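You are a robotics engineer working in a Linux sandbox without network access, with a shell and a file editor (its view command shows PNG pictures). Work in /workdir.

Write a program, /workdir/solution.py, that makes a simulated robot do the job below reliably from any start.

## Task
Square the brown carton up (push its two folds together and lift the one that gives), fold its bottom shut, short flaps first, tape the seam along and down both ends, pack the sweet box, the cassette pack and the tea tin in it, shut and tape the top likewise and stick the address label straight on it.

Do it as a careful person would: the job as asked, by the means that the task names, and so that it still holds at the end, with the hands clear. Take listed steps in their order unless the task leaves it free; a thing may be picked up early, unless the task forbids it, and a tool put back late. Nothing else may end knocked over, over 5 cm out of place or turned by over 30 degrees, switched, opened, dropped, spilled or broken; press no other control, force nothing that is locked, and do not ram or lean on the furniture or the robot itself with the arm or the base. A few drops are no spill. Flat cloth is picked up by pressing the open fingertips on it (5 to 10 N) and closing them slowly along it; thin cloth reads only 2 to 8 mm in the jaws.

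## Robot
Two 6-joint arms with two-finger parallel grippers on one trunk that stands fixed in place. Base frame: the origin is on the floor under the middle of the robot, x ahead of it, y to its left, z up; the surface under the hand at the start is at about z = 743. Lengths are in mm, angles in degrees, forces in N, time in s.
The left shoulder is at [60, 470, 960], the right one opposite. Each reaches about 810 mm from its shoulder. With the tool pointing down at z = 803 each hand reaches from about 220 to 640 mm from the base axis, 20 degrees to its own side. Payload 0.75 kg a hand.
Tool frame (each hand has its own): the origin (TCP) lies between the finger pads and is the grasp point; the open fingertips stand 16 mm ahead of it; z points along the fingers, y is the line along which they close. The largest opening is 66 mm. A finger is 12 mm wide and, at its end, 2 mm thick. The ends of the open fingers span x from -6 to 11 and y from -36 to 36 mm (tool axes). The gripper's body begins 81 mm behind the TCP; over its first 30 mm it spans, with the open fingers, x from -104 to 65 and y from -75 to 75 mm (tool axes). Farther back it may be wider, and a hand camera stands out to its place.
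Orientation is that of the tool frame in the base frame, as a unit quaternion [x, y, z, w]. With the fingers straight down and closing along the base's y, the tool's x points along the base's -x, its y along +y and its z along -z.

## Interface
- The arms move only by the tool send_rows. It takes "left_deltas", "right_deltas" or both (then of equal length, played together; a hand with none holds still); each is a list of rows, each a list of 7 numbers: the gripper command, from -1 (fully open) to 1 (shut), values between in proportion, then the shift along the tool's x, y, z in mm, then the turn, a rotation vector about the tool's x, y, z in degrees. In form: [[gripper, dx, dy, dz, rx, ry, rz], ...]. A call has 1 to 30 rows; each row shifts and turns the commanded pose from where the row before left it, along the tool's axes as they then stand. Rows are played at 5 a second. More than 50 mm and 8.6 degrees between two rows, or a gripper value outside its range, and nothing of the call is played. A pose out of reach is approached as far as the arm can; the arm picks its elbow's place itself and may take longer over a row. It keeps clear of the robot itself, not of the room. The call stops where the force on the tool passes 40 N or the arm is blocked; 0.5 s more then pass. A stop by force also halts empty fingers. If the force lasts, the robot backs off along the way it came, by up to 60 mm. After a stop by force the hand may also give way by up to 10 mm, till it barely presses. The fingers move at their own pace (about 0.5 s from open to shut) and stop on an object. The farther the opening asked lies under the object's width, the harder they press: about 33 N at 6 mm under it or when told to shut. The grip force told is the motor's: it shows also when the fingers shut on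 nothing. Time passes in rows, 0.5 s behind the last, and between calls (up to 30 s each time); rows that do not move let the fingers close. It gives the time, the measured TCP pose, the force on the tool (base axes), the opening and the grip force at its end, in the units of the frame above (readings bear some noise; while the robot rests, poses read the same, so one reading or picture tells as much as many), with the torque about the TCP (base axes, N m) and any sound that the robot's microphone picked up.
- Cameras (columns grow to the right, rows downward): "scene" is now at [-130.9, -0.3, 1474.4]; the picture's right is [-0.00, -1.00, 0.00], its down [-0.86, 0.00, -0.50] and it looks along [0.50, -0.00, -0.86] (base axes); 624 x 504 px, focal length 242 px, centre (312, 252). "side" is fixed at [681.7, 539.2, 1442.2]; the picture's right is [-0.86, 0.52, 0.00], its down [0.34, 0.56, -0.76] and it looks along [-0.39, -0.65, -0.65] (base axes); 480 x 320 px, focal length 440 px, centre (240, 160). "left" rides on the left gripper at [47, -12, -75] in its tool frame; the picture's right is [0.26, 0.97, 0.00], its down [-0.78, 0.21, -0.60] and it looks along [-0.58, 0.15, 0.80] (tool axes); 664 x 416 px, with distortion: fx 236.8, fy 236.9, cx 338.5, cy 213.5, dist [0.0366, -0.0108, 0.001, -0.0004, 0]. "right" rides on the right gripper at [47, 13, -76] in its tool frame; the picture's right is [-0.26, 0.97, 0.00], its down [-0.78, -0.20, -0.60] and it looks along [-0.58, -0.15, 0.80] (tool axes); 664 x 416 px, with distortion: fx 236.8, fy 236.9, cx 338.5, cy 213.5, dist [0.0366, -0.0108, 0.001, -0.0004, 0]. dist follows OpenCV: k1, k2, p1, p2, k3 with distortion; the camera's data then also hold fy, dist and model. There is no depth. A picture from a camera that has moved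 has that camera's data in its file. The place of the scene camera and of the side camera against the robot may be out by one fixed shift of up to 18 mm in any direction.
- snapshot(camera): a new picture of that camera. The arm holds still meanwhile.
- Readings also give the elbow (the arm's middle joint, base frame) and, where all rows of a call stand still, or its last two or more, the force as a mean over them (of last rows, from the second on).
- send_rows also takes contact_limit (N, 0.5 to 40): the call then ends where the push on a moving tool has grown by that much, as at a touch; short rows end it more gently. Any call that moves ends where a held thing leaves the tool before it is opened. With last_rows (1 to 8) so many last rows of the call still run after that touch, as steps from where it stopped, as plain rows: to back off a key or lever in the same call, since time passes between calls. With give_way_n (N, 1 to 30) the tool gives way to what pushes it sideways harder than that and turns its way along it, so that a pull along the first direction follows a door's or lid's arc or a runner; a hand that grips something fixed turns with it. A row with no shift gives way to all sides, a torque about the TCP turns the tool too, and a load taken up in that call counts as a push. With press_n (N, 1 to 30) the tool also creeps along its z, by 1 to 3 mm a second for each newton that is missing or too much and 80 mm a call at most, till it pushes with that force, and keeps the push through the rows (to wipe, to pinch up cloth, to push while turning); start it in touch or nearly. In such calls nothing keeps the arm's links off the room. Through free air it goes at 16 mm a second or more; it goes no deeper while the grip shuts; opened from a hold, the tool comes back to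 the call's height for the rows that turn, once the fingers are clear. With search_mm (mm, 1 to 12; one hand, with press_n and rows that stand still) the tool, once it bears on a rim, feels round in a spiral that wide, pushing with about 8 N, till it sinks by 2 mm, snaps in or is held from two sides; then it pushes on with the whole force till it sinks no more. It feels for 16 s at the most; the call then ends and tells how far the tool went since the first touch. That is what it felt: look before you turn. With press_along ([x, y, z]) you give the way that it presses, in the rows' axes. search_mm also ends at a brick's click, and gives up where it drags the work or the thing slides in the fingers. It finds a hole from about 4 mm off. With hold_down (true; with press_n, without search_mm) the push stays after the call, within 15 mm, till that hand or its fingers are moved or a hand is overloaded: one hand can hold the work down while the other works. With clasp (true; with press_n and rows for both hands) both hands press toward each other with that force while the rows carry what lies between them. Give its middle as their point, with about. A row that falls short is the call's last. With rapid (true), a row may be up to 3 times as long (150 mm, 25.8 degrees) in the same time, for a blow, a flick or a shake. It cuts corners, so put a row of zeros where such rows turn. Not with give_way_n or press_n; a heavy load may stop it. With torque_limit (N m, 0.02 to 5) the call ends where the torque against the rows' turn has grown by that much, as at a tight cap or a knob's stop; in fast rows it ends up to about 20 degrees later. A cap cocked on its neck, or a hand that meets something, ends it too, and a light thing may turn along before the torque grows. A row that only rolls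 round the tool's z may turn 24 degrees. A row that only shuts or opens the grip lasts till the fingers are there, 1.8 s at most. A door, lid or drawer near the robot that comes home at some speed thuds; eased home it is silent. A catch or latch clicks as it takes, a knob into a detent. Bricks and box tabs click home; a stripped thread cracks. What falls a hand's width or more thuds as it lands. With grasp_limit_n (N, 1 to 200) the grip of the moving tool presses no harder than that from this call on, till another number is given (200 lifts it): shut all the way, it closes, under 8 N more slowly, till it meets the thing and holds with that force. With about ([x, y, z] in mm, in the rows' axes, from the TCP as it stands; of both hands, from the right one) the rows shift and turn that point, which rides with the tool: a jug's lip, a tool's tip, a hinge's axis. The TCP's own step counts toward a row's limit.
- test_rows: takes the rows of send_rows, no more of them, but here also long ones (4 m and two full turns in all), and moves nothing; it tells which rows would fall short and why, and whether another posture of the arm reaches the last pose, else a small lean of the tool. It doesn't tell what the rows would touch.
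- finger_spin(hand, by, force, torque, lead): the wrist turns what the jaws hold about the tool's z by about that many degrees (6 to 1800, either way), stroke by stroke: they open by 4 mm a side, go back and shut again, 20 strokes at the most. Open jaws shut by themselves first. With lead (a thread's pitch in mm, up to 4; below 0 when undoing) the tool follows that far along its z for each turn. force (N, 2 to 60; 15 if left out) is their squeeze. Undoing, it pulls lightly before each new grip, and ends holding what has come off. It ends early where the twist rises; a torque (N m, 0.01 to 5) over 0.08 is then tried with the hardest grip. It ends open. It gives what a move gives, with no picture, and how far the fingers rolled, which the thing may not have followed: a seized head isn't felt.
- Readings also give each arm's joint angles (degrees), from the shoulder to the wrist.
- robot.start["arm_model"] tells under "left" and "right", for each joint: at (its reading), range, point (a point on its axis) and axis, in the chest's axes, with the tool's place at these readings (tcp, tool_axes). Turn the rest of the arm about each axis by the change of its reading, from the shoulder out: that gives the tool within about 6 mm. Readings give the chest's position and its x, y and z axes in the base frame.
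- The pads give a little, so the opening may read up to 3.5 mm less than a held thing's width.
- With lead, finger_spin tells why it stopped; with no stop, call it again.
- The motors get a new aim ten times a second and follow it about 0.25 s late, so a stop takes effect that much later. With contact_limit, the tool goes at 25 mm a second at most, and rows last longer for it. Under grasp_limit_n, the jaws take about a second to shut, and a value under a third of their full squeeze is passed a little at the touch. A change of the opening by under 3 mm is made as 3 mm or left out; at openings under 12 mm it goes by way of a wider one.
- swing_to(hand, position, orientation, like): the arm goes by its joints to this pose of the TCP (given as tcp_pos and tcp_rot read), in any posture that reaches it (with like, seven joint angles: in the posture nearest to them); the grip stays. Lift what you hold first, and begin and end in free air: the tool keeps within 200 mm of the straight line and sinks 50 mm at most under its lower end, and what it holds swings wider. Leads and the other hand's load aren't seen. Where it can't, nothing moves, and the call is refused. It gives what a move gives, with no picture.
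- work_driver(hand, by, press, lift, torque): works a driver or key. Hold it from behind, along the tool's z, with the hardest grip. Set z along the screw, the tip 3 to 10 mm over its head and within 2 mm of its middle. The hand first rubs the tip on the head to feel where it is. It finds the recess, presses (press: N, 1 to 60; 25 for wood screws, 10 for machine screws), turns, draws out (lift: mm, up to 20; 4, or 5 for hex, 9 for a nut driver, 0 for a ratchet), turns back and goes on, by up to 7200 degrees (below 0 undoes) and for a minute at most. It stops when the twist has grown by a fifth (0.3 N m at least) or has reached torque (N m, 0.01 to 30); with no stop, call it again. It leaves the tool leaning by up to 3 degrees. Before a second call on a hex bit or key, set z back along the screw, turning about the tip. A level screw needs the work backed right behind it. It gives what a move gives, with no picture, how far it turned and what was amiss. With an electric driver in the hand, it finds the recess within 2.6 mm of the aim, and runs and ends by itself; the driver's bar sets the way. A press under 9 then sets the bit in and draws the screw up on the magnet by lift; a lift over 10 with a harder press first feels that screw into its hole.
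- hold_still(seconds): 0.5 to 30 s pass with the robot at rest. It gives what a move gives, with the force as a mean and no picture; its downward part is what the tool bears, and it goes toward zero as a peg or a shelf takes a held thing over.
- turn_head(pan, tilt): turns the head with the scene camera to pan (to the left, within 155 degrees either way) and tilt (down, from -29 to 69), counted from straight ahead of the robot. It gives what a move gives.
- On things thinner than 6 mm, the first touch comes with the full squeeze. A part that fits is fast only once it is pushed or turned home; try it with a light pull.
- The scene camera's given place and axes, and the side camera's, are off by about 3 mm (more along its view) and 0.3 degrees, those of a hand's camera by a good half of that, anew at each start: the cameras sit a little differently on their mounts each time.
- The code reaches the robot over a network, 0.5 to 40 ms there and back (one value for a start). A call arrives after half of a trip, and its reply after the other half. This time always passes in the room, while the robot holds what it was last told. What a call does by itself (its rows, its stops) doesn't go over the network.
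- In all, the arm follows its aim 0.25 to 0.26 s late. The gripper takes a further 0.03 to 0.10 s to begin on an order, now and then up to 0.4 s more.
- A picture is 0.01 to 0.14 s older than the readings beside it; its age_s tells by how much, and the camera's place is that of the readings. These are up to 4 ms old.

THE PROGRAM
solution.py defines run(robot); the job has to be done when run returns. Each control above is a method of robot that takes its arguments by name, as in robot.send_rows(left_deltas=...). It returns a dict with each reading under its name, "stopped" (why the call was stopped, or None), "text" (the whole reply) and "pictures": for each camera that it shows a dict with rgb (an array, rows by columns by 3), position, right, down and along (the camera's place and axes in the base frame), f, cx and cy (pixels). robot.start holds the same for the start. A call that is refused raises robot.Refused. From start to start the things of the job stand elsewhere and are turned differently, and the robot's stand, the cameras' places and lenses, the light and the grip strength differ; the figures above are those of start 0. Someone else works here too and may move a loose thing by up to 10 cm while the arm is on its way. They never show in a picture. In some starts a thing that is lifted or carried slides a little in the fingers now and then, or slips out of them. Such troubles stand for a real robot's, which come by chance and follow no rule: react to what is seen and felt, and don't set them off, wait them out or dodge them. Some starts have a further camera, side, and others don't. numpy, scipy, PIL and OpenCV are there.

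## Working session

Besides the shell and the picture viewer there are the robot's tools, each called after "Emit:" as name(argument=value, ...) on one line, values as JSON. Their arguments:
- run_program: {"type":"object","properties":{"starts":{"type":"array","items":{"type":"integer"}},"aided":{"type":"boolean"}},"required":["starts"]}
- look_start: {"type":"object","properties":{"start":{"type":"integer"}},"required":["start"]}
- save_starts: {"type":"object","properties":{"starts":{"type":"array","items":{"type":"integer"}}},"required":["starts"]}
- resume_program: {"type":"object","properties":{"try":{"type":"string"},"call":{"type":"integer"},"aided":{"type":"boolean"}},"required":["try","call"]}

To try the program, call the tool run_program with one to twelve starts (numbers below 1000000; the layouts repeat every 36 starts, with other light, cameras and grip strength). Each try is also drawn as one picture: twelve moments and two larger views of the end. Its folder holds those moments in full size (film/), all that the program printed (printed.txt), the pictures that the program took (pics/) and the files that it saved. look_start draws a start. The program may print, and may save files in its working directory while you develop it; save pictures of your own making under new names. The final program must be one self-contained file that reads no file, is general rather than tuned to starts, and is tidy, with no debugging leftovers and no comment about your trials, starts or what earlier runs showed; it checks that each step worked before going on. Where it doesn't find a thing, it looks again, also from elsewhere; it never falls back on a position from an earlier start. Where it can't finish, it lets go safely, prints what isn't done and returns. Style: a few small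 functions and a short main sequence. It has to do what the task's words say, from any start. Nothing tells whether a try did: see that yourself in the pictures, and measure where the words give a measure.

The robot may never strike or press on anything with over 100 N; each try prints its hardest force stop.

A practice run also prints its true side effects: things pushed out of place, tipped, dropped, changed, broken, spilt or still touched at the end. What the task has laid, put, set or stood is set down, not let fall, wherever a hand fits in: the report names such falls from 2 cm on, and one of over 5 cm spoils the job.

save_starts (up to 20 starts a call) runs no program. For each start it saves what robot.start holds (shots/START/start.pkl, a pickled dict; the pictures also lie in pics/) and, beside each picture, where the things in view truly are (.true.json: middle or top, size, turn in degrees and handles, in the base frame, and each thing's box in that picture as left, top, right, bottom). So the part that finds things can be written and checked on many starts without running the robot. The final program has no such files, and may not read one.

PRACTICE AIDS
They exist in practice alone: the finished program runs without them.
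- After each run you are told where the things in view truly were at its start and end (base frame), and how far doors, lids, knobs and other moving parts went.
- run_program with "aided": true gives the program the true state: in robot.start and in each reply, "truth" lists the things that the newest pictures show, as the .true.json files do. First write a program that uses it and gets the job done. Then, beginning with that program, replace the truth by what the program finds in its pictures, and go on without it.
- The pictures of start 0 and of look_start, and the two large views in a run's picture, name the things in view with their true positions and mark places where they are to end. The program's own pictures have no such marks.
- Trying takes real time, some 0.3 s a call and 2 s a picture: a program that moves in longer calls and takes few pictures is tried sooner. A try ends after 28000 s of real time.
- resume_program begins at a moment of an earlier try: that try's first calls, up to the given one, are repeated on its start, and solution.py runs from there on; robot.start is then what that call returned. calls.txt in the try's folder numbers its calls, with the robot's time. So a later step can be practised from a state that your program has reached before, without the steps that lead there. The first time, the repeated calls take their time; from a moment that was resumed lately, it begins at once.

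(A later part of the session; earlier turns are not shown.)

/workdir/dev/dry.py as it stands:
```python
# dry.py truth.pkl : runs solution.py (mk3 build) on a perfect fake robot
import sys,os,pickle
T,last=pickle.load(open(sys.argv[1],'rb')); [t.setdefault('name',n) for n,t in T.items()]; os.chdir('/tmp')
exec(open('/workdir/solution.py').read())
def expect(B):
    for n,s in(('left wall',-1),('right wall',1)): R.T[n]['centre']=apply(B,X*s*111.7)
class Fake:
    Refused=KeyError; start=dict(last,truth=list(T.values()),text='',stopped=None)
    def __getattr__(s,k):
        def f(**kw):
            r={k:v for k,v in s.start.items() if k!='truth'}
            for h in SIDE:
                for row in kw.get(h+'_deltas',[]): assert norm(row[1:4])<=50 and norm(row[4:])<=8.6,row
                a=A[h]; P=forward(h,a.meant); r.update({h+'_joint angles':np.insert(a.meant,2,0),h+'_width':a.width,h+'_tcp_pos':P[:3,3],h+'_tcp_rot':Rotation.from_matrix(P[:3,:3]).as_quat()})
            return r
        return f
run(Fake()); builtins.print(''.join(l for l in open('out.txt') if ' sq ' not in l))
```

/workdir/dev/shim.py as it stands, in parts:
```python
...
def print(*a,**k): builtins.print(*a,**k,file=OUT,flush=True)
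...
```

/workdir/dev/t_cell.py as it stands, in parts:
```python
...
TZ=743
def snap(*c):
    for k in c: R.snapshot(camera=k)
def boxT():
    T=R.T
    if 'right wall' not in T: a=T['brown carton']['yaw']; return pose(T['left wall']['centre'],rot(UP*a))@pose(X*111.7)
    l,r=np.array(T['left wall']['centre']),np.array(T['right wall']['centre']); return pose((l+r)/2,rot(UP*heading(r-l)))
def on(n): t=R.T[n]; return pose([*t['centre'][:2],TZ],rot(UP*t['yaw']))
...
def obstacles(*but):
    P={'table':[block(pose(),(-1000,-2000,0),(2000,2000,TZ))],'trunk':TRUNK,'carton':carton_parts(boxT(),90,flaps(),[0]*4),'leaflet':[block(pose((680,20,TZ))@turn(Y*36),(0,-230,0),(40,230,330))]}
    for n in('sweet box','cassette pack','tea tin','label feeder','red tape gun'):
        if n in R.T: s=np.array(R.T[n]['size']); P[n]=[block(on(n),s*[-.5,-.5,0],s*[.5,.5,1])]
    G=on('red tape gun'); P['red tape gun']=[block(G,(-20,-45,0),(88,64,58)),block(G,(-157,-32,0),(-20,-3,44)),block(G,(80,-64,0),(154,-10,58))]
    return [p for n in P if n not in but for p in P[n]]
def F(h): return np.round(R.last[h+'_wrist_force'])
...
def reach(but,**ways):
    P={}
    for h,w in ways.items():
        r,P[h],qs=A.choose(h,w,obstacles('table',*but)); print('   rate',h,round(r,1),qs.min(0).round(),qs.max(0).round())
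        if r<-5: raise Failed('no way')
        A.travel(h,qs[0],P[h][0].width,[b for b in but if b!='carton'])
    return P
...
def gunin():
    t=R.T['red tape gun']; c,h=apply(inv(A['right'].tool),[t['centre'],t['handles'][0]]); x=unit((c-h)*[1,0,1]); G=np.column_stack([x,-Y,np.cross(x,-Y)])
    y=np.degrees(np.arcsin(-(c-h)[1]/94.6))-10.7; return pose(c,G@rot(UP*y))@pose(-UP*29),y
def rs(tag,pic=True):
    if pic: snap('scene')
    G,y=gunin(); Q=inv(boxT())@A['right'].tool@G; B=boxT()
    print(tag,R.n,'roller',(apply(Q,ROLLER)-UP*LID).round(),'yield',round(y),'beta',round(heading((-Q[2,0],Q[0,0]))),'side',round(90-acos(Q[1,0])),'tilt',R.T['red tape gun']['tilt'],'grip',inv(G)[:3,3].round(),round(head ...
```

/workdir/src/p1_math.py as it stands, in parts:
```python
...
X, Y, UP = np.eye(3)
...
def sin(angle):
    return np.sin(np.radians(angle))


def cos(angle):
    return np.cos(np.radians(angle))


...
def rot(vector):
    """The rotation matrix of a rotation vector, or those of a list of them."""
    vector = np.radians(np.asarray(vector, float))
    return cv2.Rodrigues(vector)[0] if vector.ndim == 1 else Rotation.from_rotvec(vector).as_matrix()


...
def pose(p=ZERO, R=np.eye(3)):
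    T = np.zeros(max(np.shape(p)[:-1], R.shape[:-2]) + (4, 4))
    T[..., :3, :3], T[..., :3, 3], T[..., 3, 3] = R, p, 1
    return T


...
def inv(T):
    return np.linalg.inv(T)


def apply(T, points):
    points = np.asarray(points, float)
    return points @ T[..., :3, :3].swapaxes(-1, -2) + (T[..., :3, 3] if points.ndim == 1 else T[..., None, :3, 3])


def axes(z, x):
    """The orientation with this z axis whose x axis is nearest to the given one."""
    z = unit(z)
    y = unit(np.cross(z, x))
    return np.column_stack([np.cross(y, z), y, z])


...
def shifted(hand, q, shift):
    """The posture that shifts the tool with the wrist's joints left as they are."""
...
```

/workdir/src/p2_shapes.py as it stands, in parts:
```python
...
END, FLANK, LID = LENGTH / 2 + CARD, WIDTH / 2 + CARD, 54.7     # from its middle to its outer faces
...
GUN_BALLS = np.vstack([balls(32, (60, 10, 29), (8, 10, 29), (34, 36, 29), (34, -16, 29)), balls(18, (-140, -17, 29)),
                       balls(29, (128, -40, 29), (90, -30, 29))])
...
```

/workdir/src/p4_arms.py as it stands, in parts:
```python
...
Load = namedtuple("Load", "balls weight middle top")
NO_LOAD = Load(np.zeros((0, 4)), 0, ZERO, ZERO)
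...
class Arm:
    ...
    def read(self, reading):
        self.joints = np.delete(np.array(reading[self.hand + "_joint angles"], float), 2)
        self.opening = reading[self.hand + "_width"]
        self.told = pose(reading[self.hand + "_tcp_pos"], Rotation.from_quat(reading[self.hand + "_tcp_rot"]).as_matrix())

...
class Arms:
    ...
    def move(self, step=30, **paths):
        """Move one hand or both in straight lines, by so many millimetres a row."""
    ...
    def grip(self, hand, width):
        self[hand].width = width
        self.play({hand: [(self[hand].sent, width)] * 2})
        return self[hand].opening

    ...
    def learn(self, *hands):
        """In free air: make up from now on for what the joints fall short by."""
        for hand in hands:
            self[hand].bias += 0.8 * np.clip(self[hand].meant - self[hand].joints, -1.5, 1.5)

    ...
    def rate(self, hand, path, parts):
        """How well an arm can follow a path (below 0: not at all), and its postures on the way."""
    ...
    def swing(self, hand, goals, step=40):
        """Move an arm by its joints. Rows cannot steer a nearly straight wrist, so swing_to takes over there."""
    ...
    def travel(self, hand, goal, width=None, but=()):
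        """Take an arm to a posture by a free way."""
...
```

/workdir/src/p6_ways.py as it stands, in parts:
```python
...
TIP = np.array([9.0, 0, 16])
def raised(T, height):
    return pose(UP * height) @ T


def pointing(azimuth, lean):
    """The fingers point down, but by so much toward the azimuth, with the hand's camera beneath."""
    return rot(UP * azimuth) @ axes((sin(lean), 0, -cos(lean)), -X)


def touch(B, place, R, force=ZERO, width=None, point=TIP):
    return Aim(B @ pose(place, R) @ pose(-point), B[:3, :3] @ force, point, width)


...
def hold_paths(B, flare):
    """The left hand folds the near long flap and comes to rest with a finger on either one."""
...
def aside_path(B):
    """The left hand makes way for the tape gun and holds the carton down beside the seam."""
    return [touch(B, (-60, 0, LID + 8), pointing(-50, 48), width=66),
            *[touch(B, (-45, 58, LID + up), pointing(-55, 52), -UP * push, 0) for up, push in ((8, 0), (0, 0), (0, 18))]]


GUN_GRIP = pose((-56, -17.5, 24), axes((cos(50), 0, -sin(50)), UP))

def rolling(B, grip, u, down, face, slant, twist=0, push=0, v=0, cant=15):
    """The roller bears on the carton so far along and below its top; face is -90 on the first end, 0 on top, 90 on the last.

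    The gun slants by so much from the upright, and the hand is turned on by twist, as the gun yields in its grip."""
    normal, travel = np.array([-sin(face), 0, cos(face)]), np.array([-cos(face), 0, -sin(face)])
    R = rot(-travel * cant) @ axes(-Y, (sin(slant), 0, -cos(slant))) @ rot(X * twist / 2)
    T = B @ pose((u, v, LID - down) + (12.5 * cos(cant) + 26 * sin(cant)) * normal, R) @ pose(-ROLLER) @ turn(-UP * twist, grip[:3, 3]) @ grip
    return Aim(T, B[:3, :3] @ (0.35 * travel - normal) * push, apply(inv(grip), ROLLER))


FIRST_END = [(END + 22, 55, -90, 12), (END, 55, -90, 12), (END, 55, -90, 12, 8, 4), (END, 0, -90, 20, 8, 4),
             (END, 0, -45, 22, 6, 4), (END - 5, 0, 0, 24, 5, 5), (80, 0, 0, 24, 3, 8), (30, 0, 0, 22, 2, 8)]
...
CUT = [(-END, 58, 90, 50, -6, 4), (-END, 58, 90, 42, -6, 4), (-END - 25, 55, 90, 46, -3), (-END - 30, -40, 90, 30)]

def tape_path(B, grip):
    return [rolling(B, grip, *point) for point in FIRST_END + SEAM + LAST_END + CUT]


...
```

View /workdir/v/a.png

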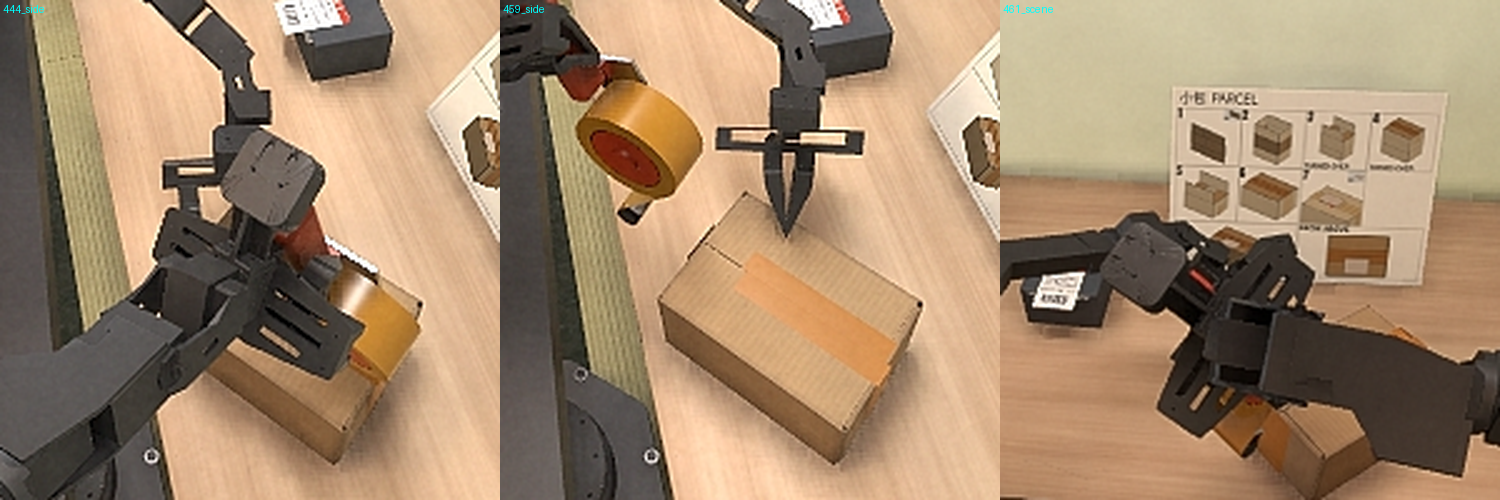

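```bash
cd /workdir && grep -h "heard\|roller" runs/053*/out.txt | cut -c1-100 | tr -s ' '
```

```text
near 7 roller [148. -0. -57.] yield -1 beta 12 side -2 tilt 90 grip [-69. -21. 19.] 40 [ 6. 4. -1
 ! 8 heard: rip
(113.5, -55, -90, 12, 8, 4) 8 roller [127. 8. -54.] yield 6 beta 12 side 1 tilt 91 grip [-71. -21.
 ! 9 heard: rip, rip
(113.5, 0, -90, 20, 8, 4) 9 roller [122. 10. 5.] yield 6 beta 19 side 1 tilt 92 grip [-71. -21. 
(108.5, 0, 0, 24, 5, 4) 10 roller [109. 1. 12.] yield 4 beta 24 side 8 tilt 98 grip [-71. -22. 1
 ! 11 heard: rip, rip
(30, 0, 0, 22, 2, 5) 11 roller [26. 7. 15.] yield 1 beta 22 side 10 tilt 100 grip [-71. -23. 18.] 
 ! 13 heard: rip, rip, snap, rip
(-100, 0, 0, 22, 1, 5, 6) 13 roller [-110. 6. 15.] yield 0 beta 20 side 10 tilt 100 grip [-69. 
(-123.5, 0, 0, 22, 1, 4, 6) 14 roller [-138. 7. 11.] yield -1 beta 19 side 10 tilt 100 grip [-6
(-127.5, -18, 90, 66, -3, 0, 0) 15 roller [-142. 4. -11.] yield -2 beta 66 side 11 tilt 91 grip 
 ! 16 heard: rip
(-113.5, -14, 90, 66, -7, 8) 16 roller [-127. -5. -28.] yield -8 beta 64 side 8 tilt 93 grip [-73
(np.float64(-111.87296355778653), -20, 90, 66, -7, 8) 17 roller [-129. -8. -35.] yield -10 beta 6
 ! 18 heard: rip
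(np.float64(-110.57082943070108), -32, 90, 66, -7, 8) 18 roller [-128. -9. -43.] yield -9 beta 63
(np.float64(-109.20329859820217), -44, 90, 66, -7, 8) 19 roller [-128. -9. -54.] yield -9 beta 63
(np.float64(-108.78891320539897), -56, 90, 66, -7, 8) 20 roller [-127. -12. -69.] yield -9 beta 63
(-113.5, -58, 90, 50, -6, 4) 22 roller [-128. -11. -67.] yield -9 beta 48 side 5 tilt 94 grip [-72
(-113.5, -58, 90, 42, -6, 4) 23 roller [-131. -9. -64.] yield -9 beta 40 side 5 tilt 94 grip [-71
 ! 24 heard: snap
(-143.5, 40, 90, 30) 24 roller [-183. -13. 33.] yield -8 beta 23 side 3 tilt 94 grip [-71. -24. 
```

```bash
cd /workdir && python3 - <<'E'
s=open('src/p6_ways.py').read()
s=s.replace("twist=0, push=0, v=0, cant=15):","twist=0, push=0, v=0):").replace("rot(-travel * cant)","rot(-travel * CANT)").replace("+ (12.5 * cos(cant) + 26 * sin(cant)) * normal","+ 17.5 * normal")
s=s.replace("UP))\n\n\ndef rolling","UP))\nCANT = 15       # the roller leans on its free end, which keeps the gun's side plate off the carton\n\n\ndef rolling")
i=s.index('FIRST_END ='); j=s.index('\n\ndef tape_path')
s=s[:i]+'''FIRST_END = [(END + 22, 62, -90, 12), (END + 2, 62, -90, 12), (END, 48, -90, 12, 8, 4), (END, 0, -90, 20, 8, 4),
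             (END, 0, -45, 22, 6, 3), (END - 10, 0, 0, 22, 4, 3), (80, 0, 0, 14, 2, 5, 3), (55, 0, 0, 3, 0, 8, 4), (30, 0, 0, 3, 0, 8, 4)]
SEAM = [(-95, 0, 0, 3, 0, 8, 4), (-END - 4, 0, 0, 10, 0, 5, 4), (-END - 10, -5, 45, 30, -2, 0, 6), (-END - 12, 16, 90, 66, -3, 0, 8)]
LAST_END = [(-END, 14, 90, 66, -7, 6, 8), (-END + 5, 46, 90, 66, -7, 6, 12), (-END, 52, 90, 42, -6, 3, 12),
            (-END - 25, 52, 90, 46, -3, 0, 8), (-END - 30, -40, 90, 30)]
'''+s[j:]
s=s.replace(" + LAST_END + CUT"," + LAST_END")
open('src/p6_ways.py','w').write(s)
E
cat > dev/e_4.py <<'E'
def main():
    snap('scene','side'); r=A['right']; B=boxT(); hold=lambda:inv(gunin()[0]) if r.opening<30 else GUN_GRIP; g=hold(); n='red tape gun'; O=pose((502,-338,TZ),rot(UP*28))
    r.load=Load(np.c_[apply(inv(g),GUN_BALLS[:,:3]),GUN_BALLS[:,3]],5,apply(inv(g),(20,0,29)),g[2,:3]); A.move(10,left=next(hold_paths(B,0))[-2:])
    def go(step,*L): A.move(step,right=[rolling(B,g,*l) for l in L]); rs(np.round(L[-1][:3]),0)
    go(10,(END+25,30,-90,12),FIRST_END[0]); A.learn('right')
    go(5,*FIRST_END[1:4]); go(5,*FIRST_END[4:7]); go(6,*FIRST_END[7:])
    A.move(12,left=aside_path(B)); go(7,*SEAM); go(4,*LAST_END[:2]); go(8,*LAST_END[2:]); snap('side','scene'); g=hold()
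    k,q=A.rate('right',[O@g],obstacles('table',n)); q=q[0]; A.travel('right',shifted('right',q,UP*60),but=[n]); A.swing('right',[shifted('right',q,UP*30),q],10); A.grip('right',66); r.load=NO_LOAD; A.swing('right',[shifted('right',q,UP*80)],15)
    A.move(15,left=[A['left'].aim,raised(A['left'].aim,80)])
    reach([],left=[[touch(B,(-190,0,LID+40),pointing(0,65),width=66)]]); snap('left')
    Fd=on('label feeder'); print(R.T['address label'])
    P=lambda way,*L:[touch(Fd,(0,y,z),axes((0,cos(28),-sin(28)),way*X),width=24,point=TIP-7*X) for y,z in L]
    W=reach(['label feeder'],left=[P(w,(-105,77),(-66,75)) for w in(1,-1)]); snap('left'); A.move(6,**W); snap('left'); print(A.grip('left',0)); snap('left'); lb()
    T=A['left'].aim
    for d in(10,30,70): A.move(6,left=[raised(T,d)]); lb(); snap('left')
    snap('side')
def lb(): t=R.T['address label']; print('label',t['centre'],t['yaw'],t.get('tilt'),apply(inv(A['left'].tool),t['centre']),F('left'),R.T['label feeder']['centre'])
E
./mk3 dev/e_4.py; timeout 200 python3 dev/dry.py runs/070*/truth.pkl | tail -8 | cut -c1-250
```

```text
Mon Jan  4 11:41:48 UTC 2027
  File "<string>", line 682, in main
  File "<string>", line 681, in go
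  File "<string>", line 383, in move
  File "<string>", line 321, in line
Failed: the right arm does not reach

cpu 0.04030813999999999
```

Emit:
resume_program(try="070_start11", call=360, aided=true)

```text
start 11: the program ran to its end; ended at 797 s after 43 calls; force stops 0; side effects: pc label is still touched; picture: runs/073_start11/film.png
truly, at the start (base frame, mm): brown carton middle [380.0, 9.0, 745.0], turned -91.0 degrees; sweet box middle [442.0, 231.0, 761.0], turned -141.0 degrees; brown carton inside top [333.0, 9.0, 821.0], turned -91.0 degrees; cassette pack middle [306.0, 297.0, 778.0], turned -71.0 degrees; tea tin middle [585.0, 190.0, 778.0], turned 13.0 degrees; address label middle [552.0, 307.0, 818.0], turned -89.0 degrees; brown carton front bottom flap middle [289.0, 10.0, 745.0], turned to 0.0 degrees (shut 90.0, open 0.0); label feeder middle [590.0, 308.0, 780.0], turned -89.0 degrees; brown carton left bottom flap middle [293.0, 45.0, 751.0], turned to 0.0 degrees (shut 90.0, open 0.0); brown carton back bottom flap middle [287.0, -140.0, 754.0], turned to 0.0 degrees (shut 90.0, open 0.0); brown carton left wall middle [381.0, 44.0, 751.0], turned to 2.0 degrees (shut 90.0, open 0.0); brown carton back wall middle [378.0, -141.0, 754.0], turned to 178.0 degrees (shut 90.0, open 0.0); brown carton left top flap middle [468.0, 43.0, 751.0], turned to 0.0 degrees (shut 90.0, open 0.0); brown carton front top flap middle [472.0, 8.0, 745.0], turned to 0.0 degrees (shut 90.0, open 0.0); brown carton back top flap middle [470.0, -142.0, 754.0], turned to 0.0 degrees (shut 90.0, open 0.0)
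truly, at the end (base frame, mm): tea tin middle [446.0, -180.0, 785.0], turned 41.0 degrees; address label middle [546.0, 309.0, 869.0], turned -88.0 degrees; red tape gun middle [506.0, -338.0, 772.0], turned 37.0 degrees; label feeder middle [590.0, 308.0, 780.0], turned -89.0 degrees; brown carton right wall middle [489.0, -196.0, 798.0], turned to 87.5 degrees (shut 90.0, open 0.0); brown carton right top flap middle [463.0, -168.0, 847.0], turned to 90.0 degrees (shut 90.0, open 0.0); brown carton back wall middle [359.0, -164.0, 798.0], turned to 92.5 degrees (shut 90.0, open 0.0); brown carton back top flap middle [388.0, -139.0, 851.0], turned to 90.2 degrees (shut 90.0, open 0.0); brown carton back bottom flap middle [388.0, -139.0, 745.0], turned to 90.0 degrees (shut 90.0, open 0.0); brown carton front top flap middle [443.0, -84.0, 851.0], turned to 90.3 degrees (shut 90.0, open 0.0); brown carton left top flap middle [368.0, -55.0, 847.0], turned to 90.0 degrees (shut 90.0, open 0.0); brown carton left wall middle [342.0, -27.0, 798.0], turned to 87.5 degrees (shut 90.0, open 0.0); brown carton leaflet middle [788.0, -38.0, 876.0], turned -85.0 degrees
truly, parts that move: brown carton front bottom flap turns from 90 (shut) to 0 (open) degrees: 0 at the start, 0 to 0 on the way, 0 at the end; brown carton left bottom flap turns from 90 (shut) to 0 (open) degrees: 0 at the start, 0 to 0 on the way, 0 at the end; brown carton back bottom flap turns from 90 (shut) to 0 (open) degrees: 0 at the start, 0 to 90 on the way, 90 at the end; brown carton left wall turns from 90 (shut) to 0 (open) degrees: 2 at the start, 2 to 87.5 on the way, 87.5 at the end; brown carton back wall turns from 90 (shut) to 0 (open) degrees: 178 at the start, 92.5 to 178 on the way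, 92.5 at the end; brown carton left top flap turns from 90 (shut) to 0 (open) degrees: 0 at the start, 0 to 90 on the way, 90 at the end; brown carton front top flap turns from 90 (shut) to 0 (open) degrees: 0 at the start, 0 to 90.3 on the way, 90.3 at the end; brown carton back top flap turns from 90 (shut) to 0 (open) degrees: 0 at the start, 0 to 90.3 on the way, 90.2 at the end
```

```bash
cd /workdir && SKIP=scene ./last 3 0.9 9 | cut -c1-150
```

```text
runs/073_start11 403 797.1 s snapshot
[136 62 -90] 6 roller [154 -1 -62] yield -1 beta 12 side -3 tilt 90 grip [-59 -19 26] 39 [0 -0 -2] 21.8 [90, 90]
 ! 7 heard: rip, snap, rip, rip
[114 0 -90] 7 roller [130 4 -1] yield 6 beta 19 side -4 tilt 92 grip [-60 -19 26] 39 [-0 -7 -5] 23.2 [90, 90]
 ! 8 heard: rip
[80 0 0] 8 roller [74 3 16] yield 0 beta 13 side 15 tilt 106 grip [-60 -21 24] 39 [0 0 -0] 21.8 [90, 90]
 ! 9 heard: rip, rip
[30 0 0] 9 roller [29 4 16] yield 0 beta 3 side 15 tilt 106 grip [-59 -20 24] 39 [5 2 5] 21.8 [90, 90]
 ! 11 heard: rip, rip, rip, rip
[-126 16 90] 12 roller [-140 8 -11] yield -2 beta 67 side 14 tilt 89 grip [-58 -22 22] 39 [1 -8 -2] 21.8 [90, 90]
 ! 13 heard: rip, rip
[-108 46 90] 13 roller [-130 11 -55] yield -8 beta 64 side 14 tilt 89 grip [-58 -22 23] 38 [-6 7 -2] 23.4 [90, 90]
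 ! 14 heard: snap, rip, snap
[-144 -40 90] 15 roller [-185 -9 26] yield -9 beta 22 side 6 tilt 92 grip [-57 -24 22] 39 [-1 1 -7] 23.9 [90, 90]
 rate left 11.6 [70 15 129 37 -33 -23] [70 15 129 37 -33 -23]
{name: address label, centre: [552.0, 307.0, 818.0], size: [60.0, 90.0, 0.0], yaw: -89.0, tilt: 0, foot_top_z: [817.0, 819.0]}
 rate left 11.5 [31 26 127 43 -47 72] [35 29 134 46 -43 74]
0.1
label [554.0, 307.0, 825.0] -88.0 0 [1.1 -14.7 39.4] [-9 3 13] [590.0, 308.0, 780.0]
label [552.0, 308.0, 826.0] -88.0 2 [1.3 -14.5 40.3] [3 -3 -5] [590.0, 308.0, 780.0]
label [550.0, 309.0, 836.0] -88.0 23 [1.5 -4 43.5] [4 -2 -5] [590.0, 308.0, 780.0]
label [546.0, 309.0, 869.0] -88.0 35 [1.5 3.7 43 ] [-1 0 -4] [590.0, 308.0, 780.0]
cpu 0.651408629
(1791, 1122)
```

View /workdir/v/a.png

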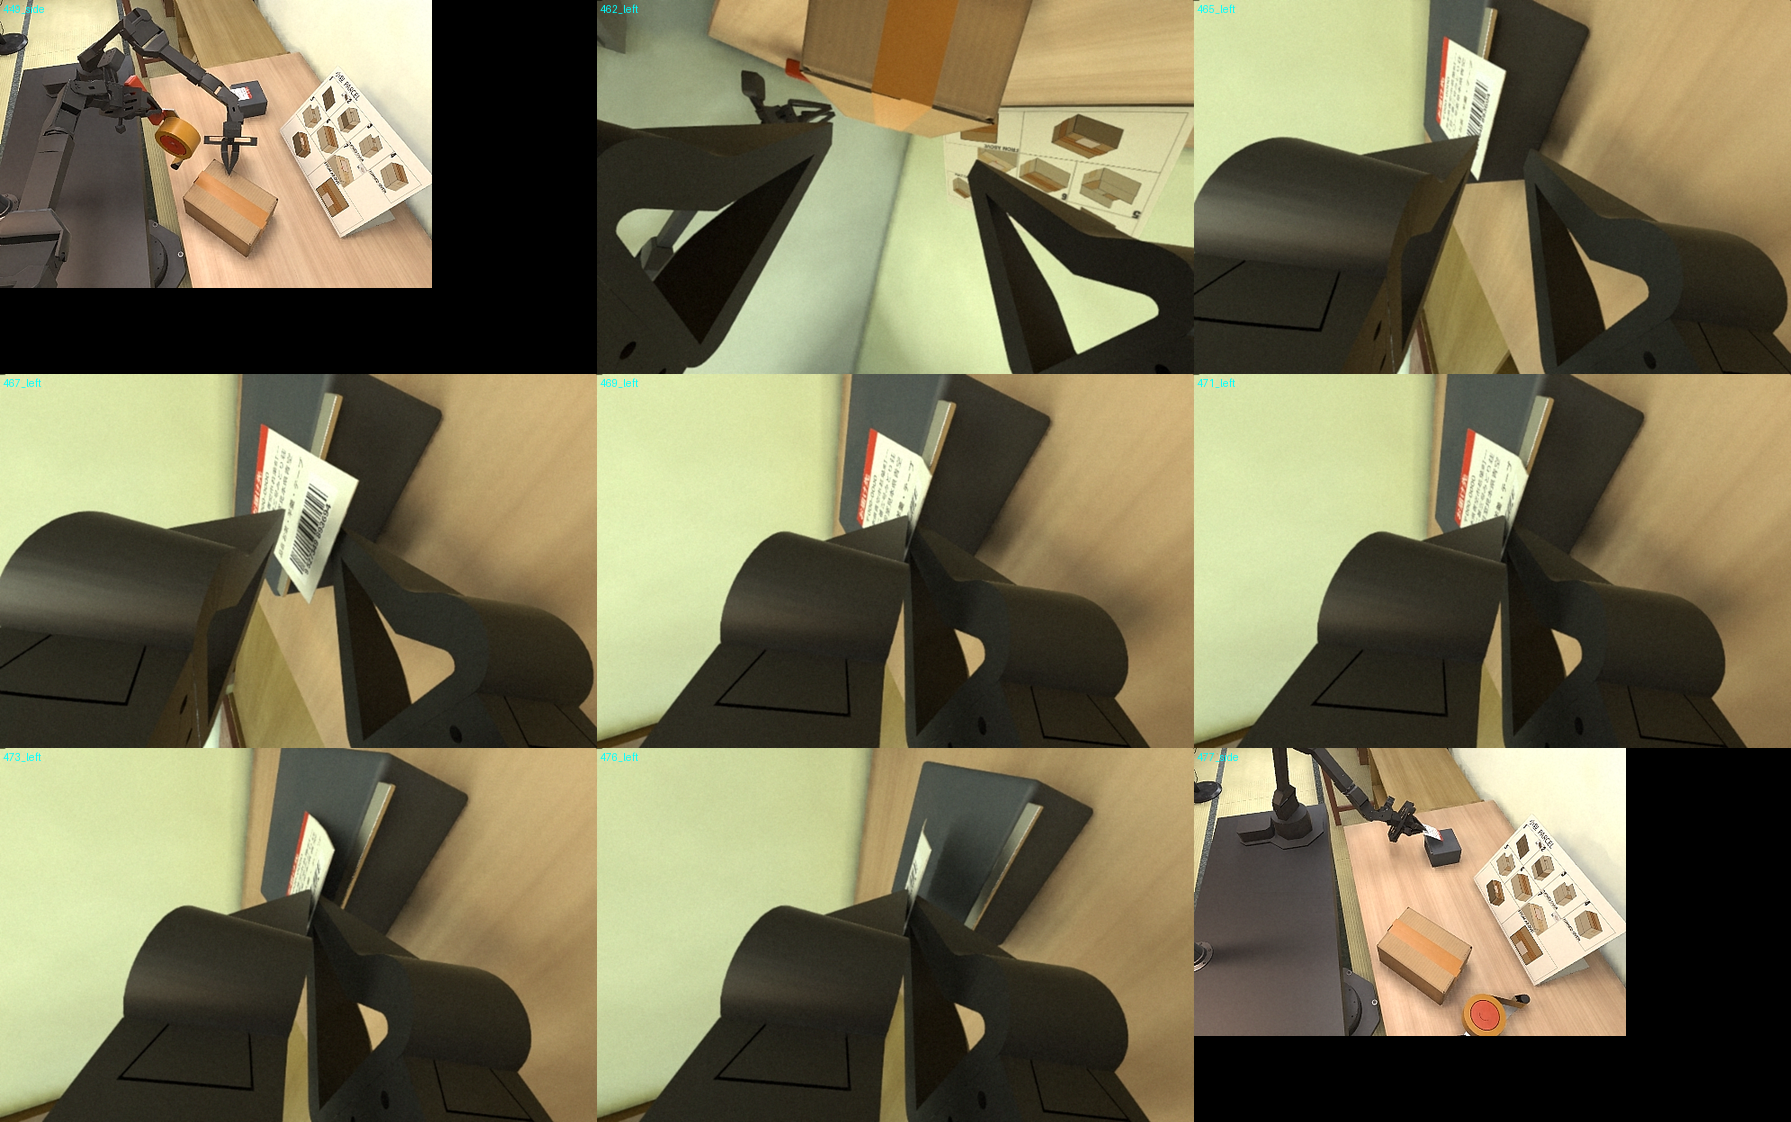

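```bash
cd /workdir && ls -la . src dev && wc -l src/*.py
```

```text
.:
total 100
drwxr-xr-x 10 agent agent  4096 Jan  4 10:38 .
drwxr-xr-x 22 root  root   4096 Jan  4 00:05 ..
drwxr-xr-x  2 agent agent  4096 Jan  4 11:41 __pycache__
drwxr-xr-x  2 agent agent  4096 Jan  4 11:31 dev
-rwxr-xr-x  1 agent agent   422 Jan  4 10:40 last
-rwxr-xr-x  1 agent agent   121 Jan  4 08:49 mk
-rwxr-xr-x  1 agent agent   172 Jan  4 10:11 mk2
-rwxr-xr-x  1 agent agent   186 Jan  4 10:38 mk3
drwxr-xr-x  2 agent agent  4096 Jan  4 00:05 pics
drwxr-xr-x 76 agent agent  4096 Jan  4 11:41 runs
drwxr-xr-x 38 agent agent  4096 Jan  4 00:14 shots
-rw-r--r--  1 agent agent 34509 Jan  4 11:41 solution.py
drwxr-xr-x  2 agent agent  4096 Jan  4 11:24 src
drwxr-xr-x  3 agent agent  4096 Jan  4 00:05 start0
drwxr-xr-x  2 agent agent  4096 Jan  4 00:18 v

dev:
total 148
drwxr-xr-x  2 agent agent 4096 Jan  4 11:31 .
drwxr-xr-x 10 agent agent 4096 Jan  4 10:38 ..
-rw-r--r--  1 agent agent 3564 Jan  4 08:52 ba.py
-rw-r--r--  1 agent agent 6593 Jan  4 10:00 bot1.py
-rw-r--r--  1 agent agent  467 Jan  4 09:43 box1.py
-rw-r--r--  1 agent agent 2639 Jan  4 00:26 cal1.py
-rw-r--r--  1 agent agent 1856 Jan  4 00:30 cal2.py
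-rw-r--r--  1 agent agent 1849 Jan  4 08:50 cal3.py
-rw-r--r--  1 agent agent  498 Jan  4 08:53 dims.pkl
-rw-r--r--  1 agent agent  107 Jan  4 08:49 dog.py
-rw-r--r--  1 agent agent  996 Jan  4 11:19 dry.py
-rw-r--r--  1 agent agent  895 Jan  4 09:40 e_1.py
-rw-r--r--  1 agent agent 1880 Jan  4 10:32 e_2.py
-rw-r--r--  1 agent agent 2294 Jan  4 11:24 e_3.py
-rw-r--r--  1 agent agent 1671 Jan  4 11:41 e_4.py
-rw-r--r--  1 agent agent 1755 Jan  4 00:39 e_cal.py
-rw-r--r--  1 agent agent 2323 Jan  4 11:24 e_pack_ok.py
-rw-r--r--  1 agent agent 1925 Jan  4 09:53 e_short_ok.py
-rw-r--r--  1 agent agent 2022 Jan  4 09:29 e_sq.py
-rw-r--r--  1 agent agent 2022 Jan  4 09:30 e_sq_ok.py
-rw-r--r--  1 agent agent 1880 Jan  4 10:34 e_tape1.py
-rw-r--r--  1 agent agent 1689 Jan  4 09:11 e_thr.py
-rw-r--r--  1 agent agent 2294 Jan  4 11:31 e_top.py
-rw-r--r--  1 agent agent 1127 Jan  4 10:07 gun1.py
-rw-r--r--  1 agent agent 2127 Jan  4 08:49 kin.py
-rw-r--r--  1 agent agent  402 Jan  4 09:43 lg.py
-rw-r--r--  1 agent agent 2011 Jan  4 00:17 lib0.py
-rw-r--r--  1 agent agent  832 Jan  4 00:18 mont.py
-rw-r--r--  1 agent agent  415 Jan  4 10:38 off.py
-rw-r--r--  1 agent agent 1378 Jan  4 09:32 rect.py
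-rw-r--r--  1 agent agent  864 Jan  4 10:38 shim.py
-rw-r--r--  1 agent agent  805 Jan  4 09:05 stiff.py
-rw-r--r--  1 agent agent 3228 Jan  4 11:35 t_cell.py
-rw-r--r--  1 agent agent 2329 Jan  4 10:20 t_state.py
-rw-r--r--  1 agent agent  995 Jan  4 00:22 top.py
-rw-r--r--  1 agent agent 2051 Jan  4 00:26 vis.py

src:
total 56
drwxr-xr-x  2 agent agent  4096 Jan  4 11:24 .
drwxr-xr-x 10 agent agent  4096 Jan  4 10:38 ..
-rw-r--r--  1 agent agent  5269 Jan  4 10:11 p1_math.py
-rw-r--r--  1 agent agent  4891 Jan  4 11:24 p2_shapes.py
-rw-r--r--  1 agent agent  8836 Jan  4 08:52 p3_vision.py
-rw-r--r--  1 agent agent 11451 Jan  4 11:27 p4_arms.py
-rw-r--r--  1 agent agent  7028 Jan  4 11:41 p6_ways.py
  155 src/p1_math.py
   95 src/p2_shapes.py
  174 src/p3_vision.py
  230 src/p4_arms.py
  129 src/p6_ways.py
  783 total
```

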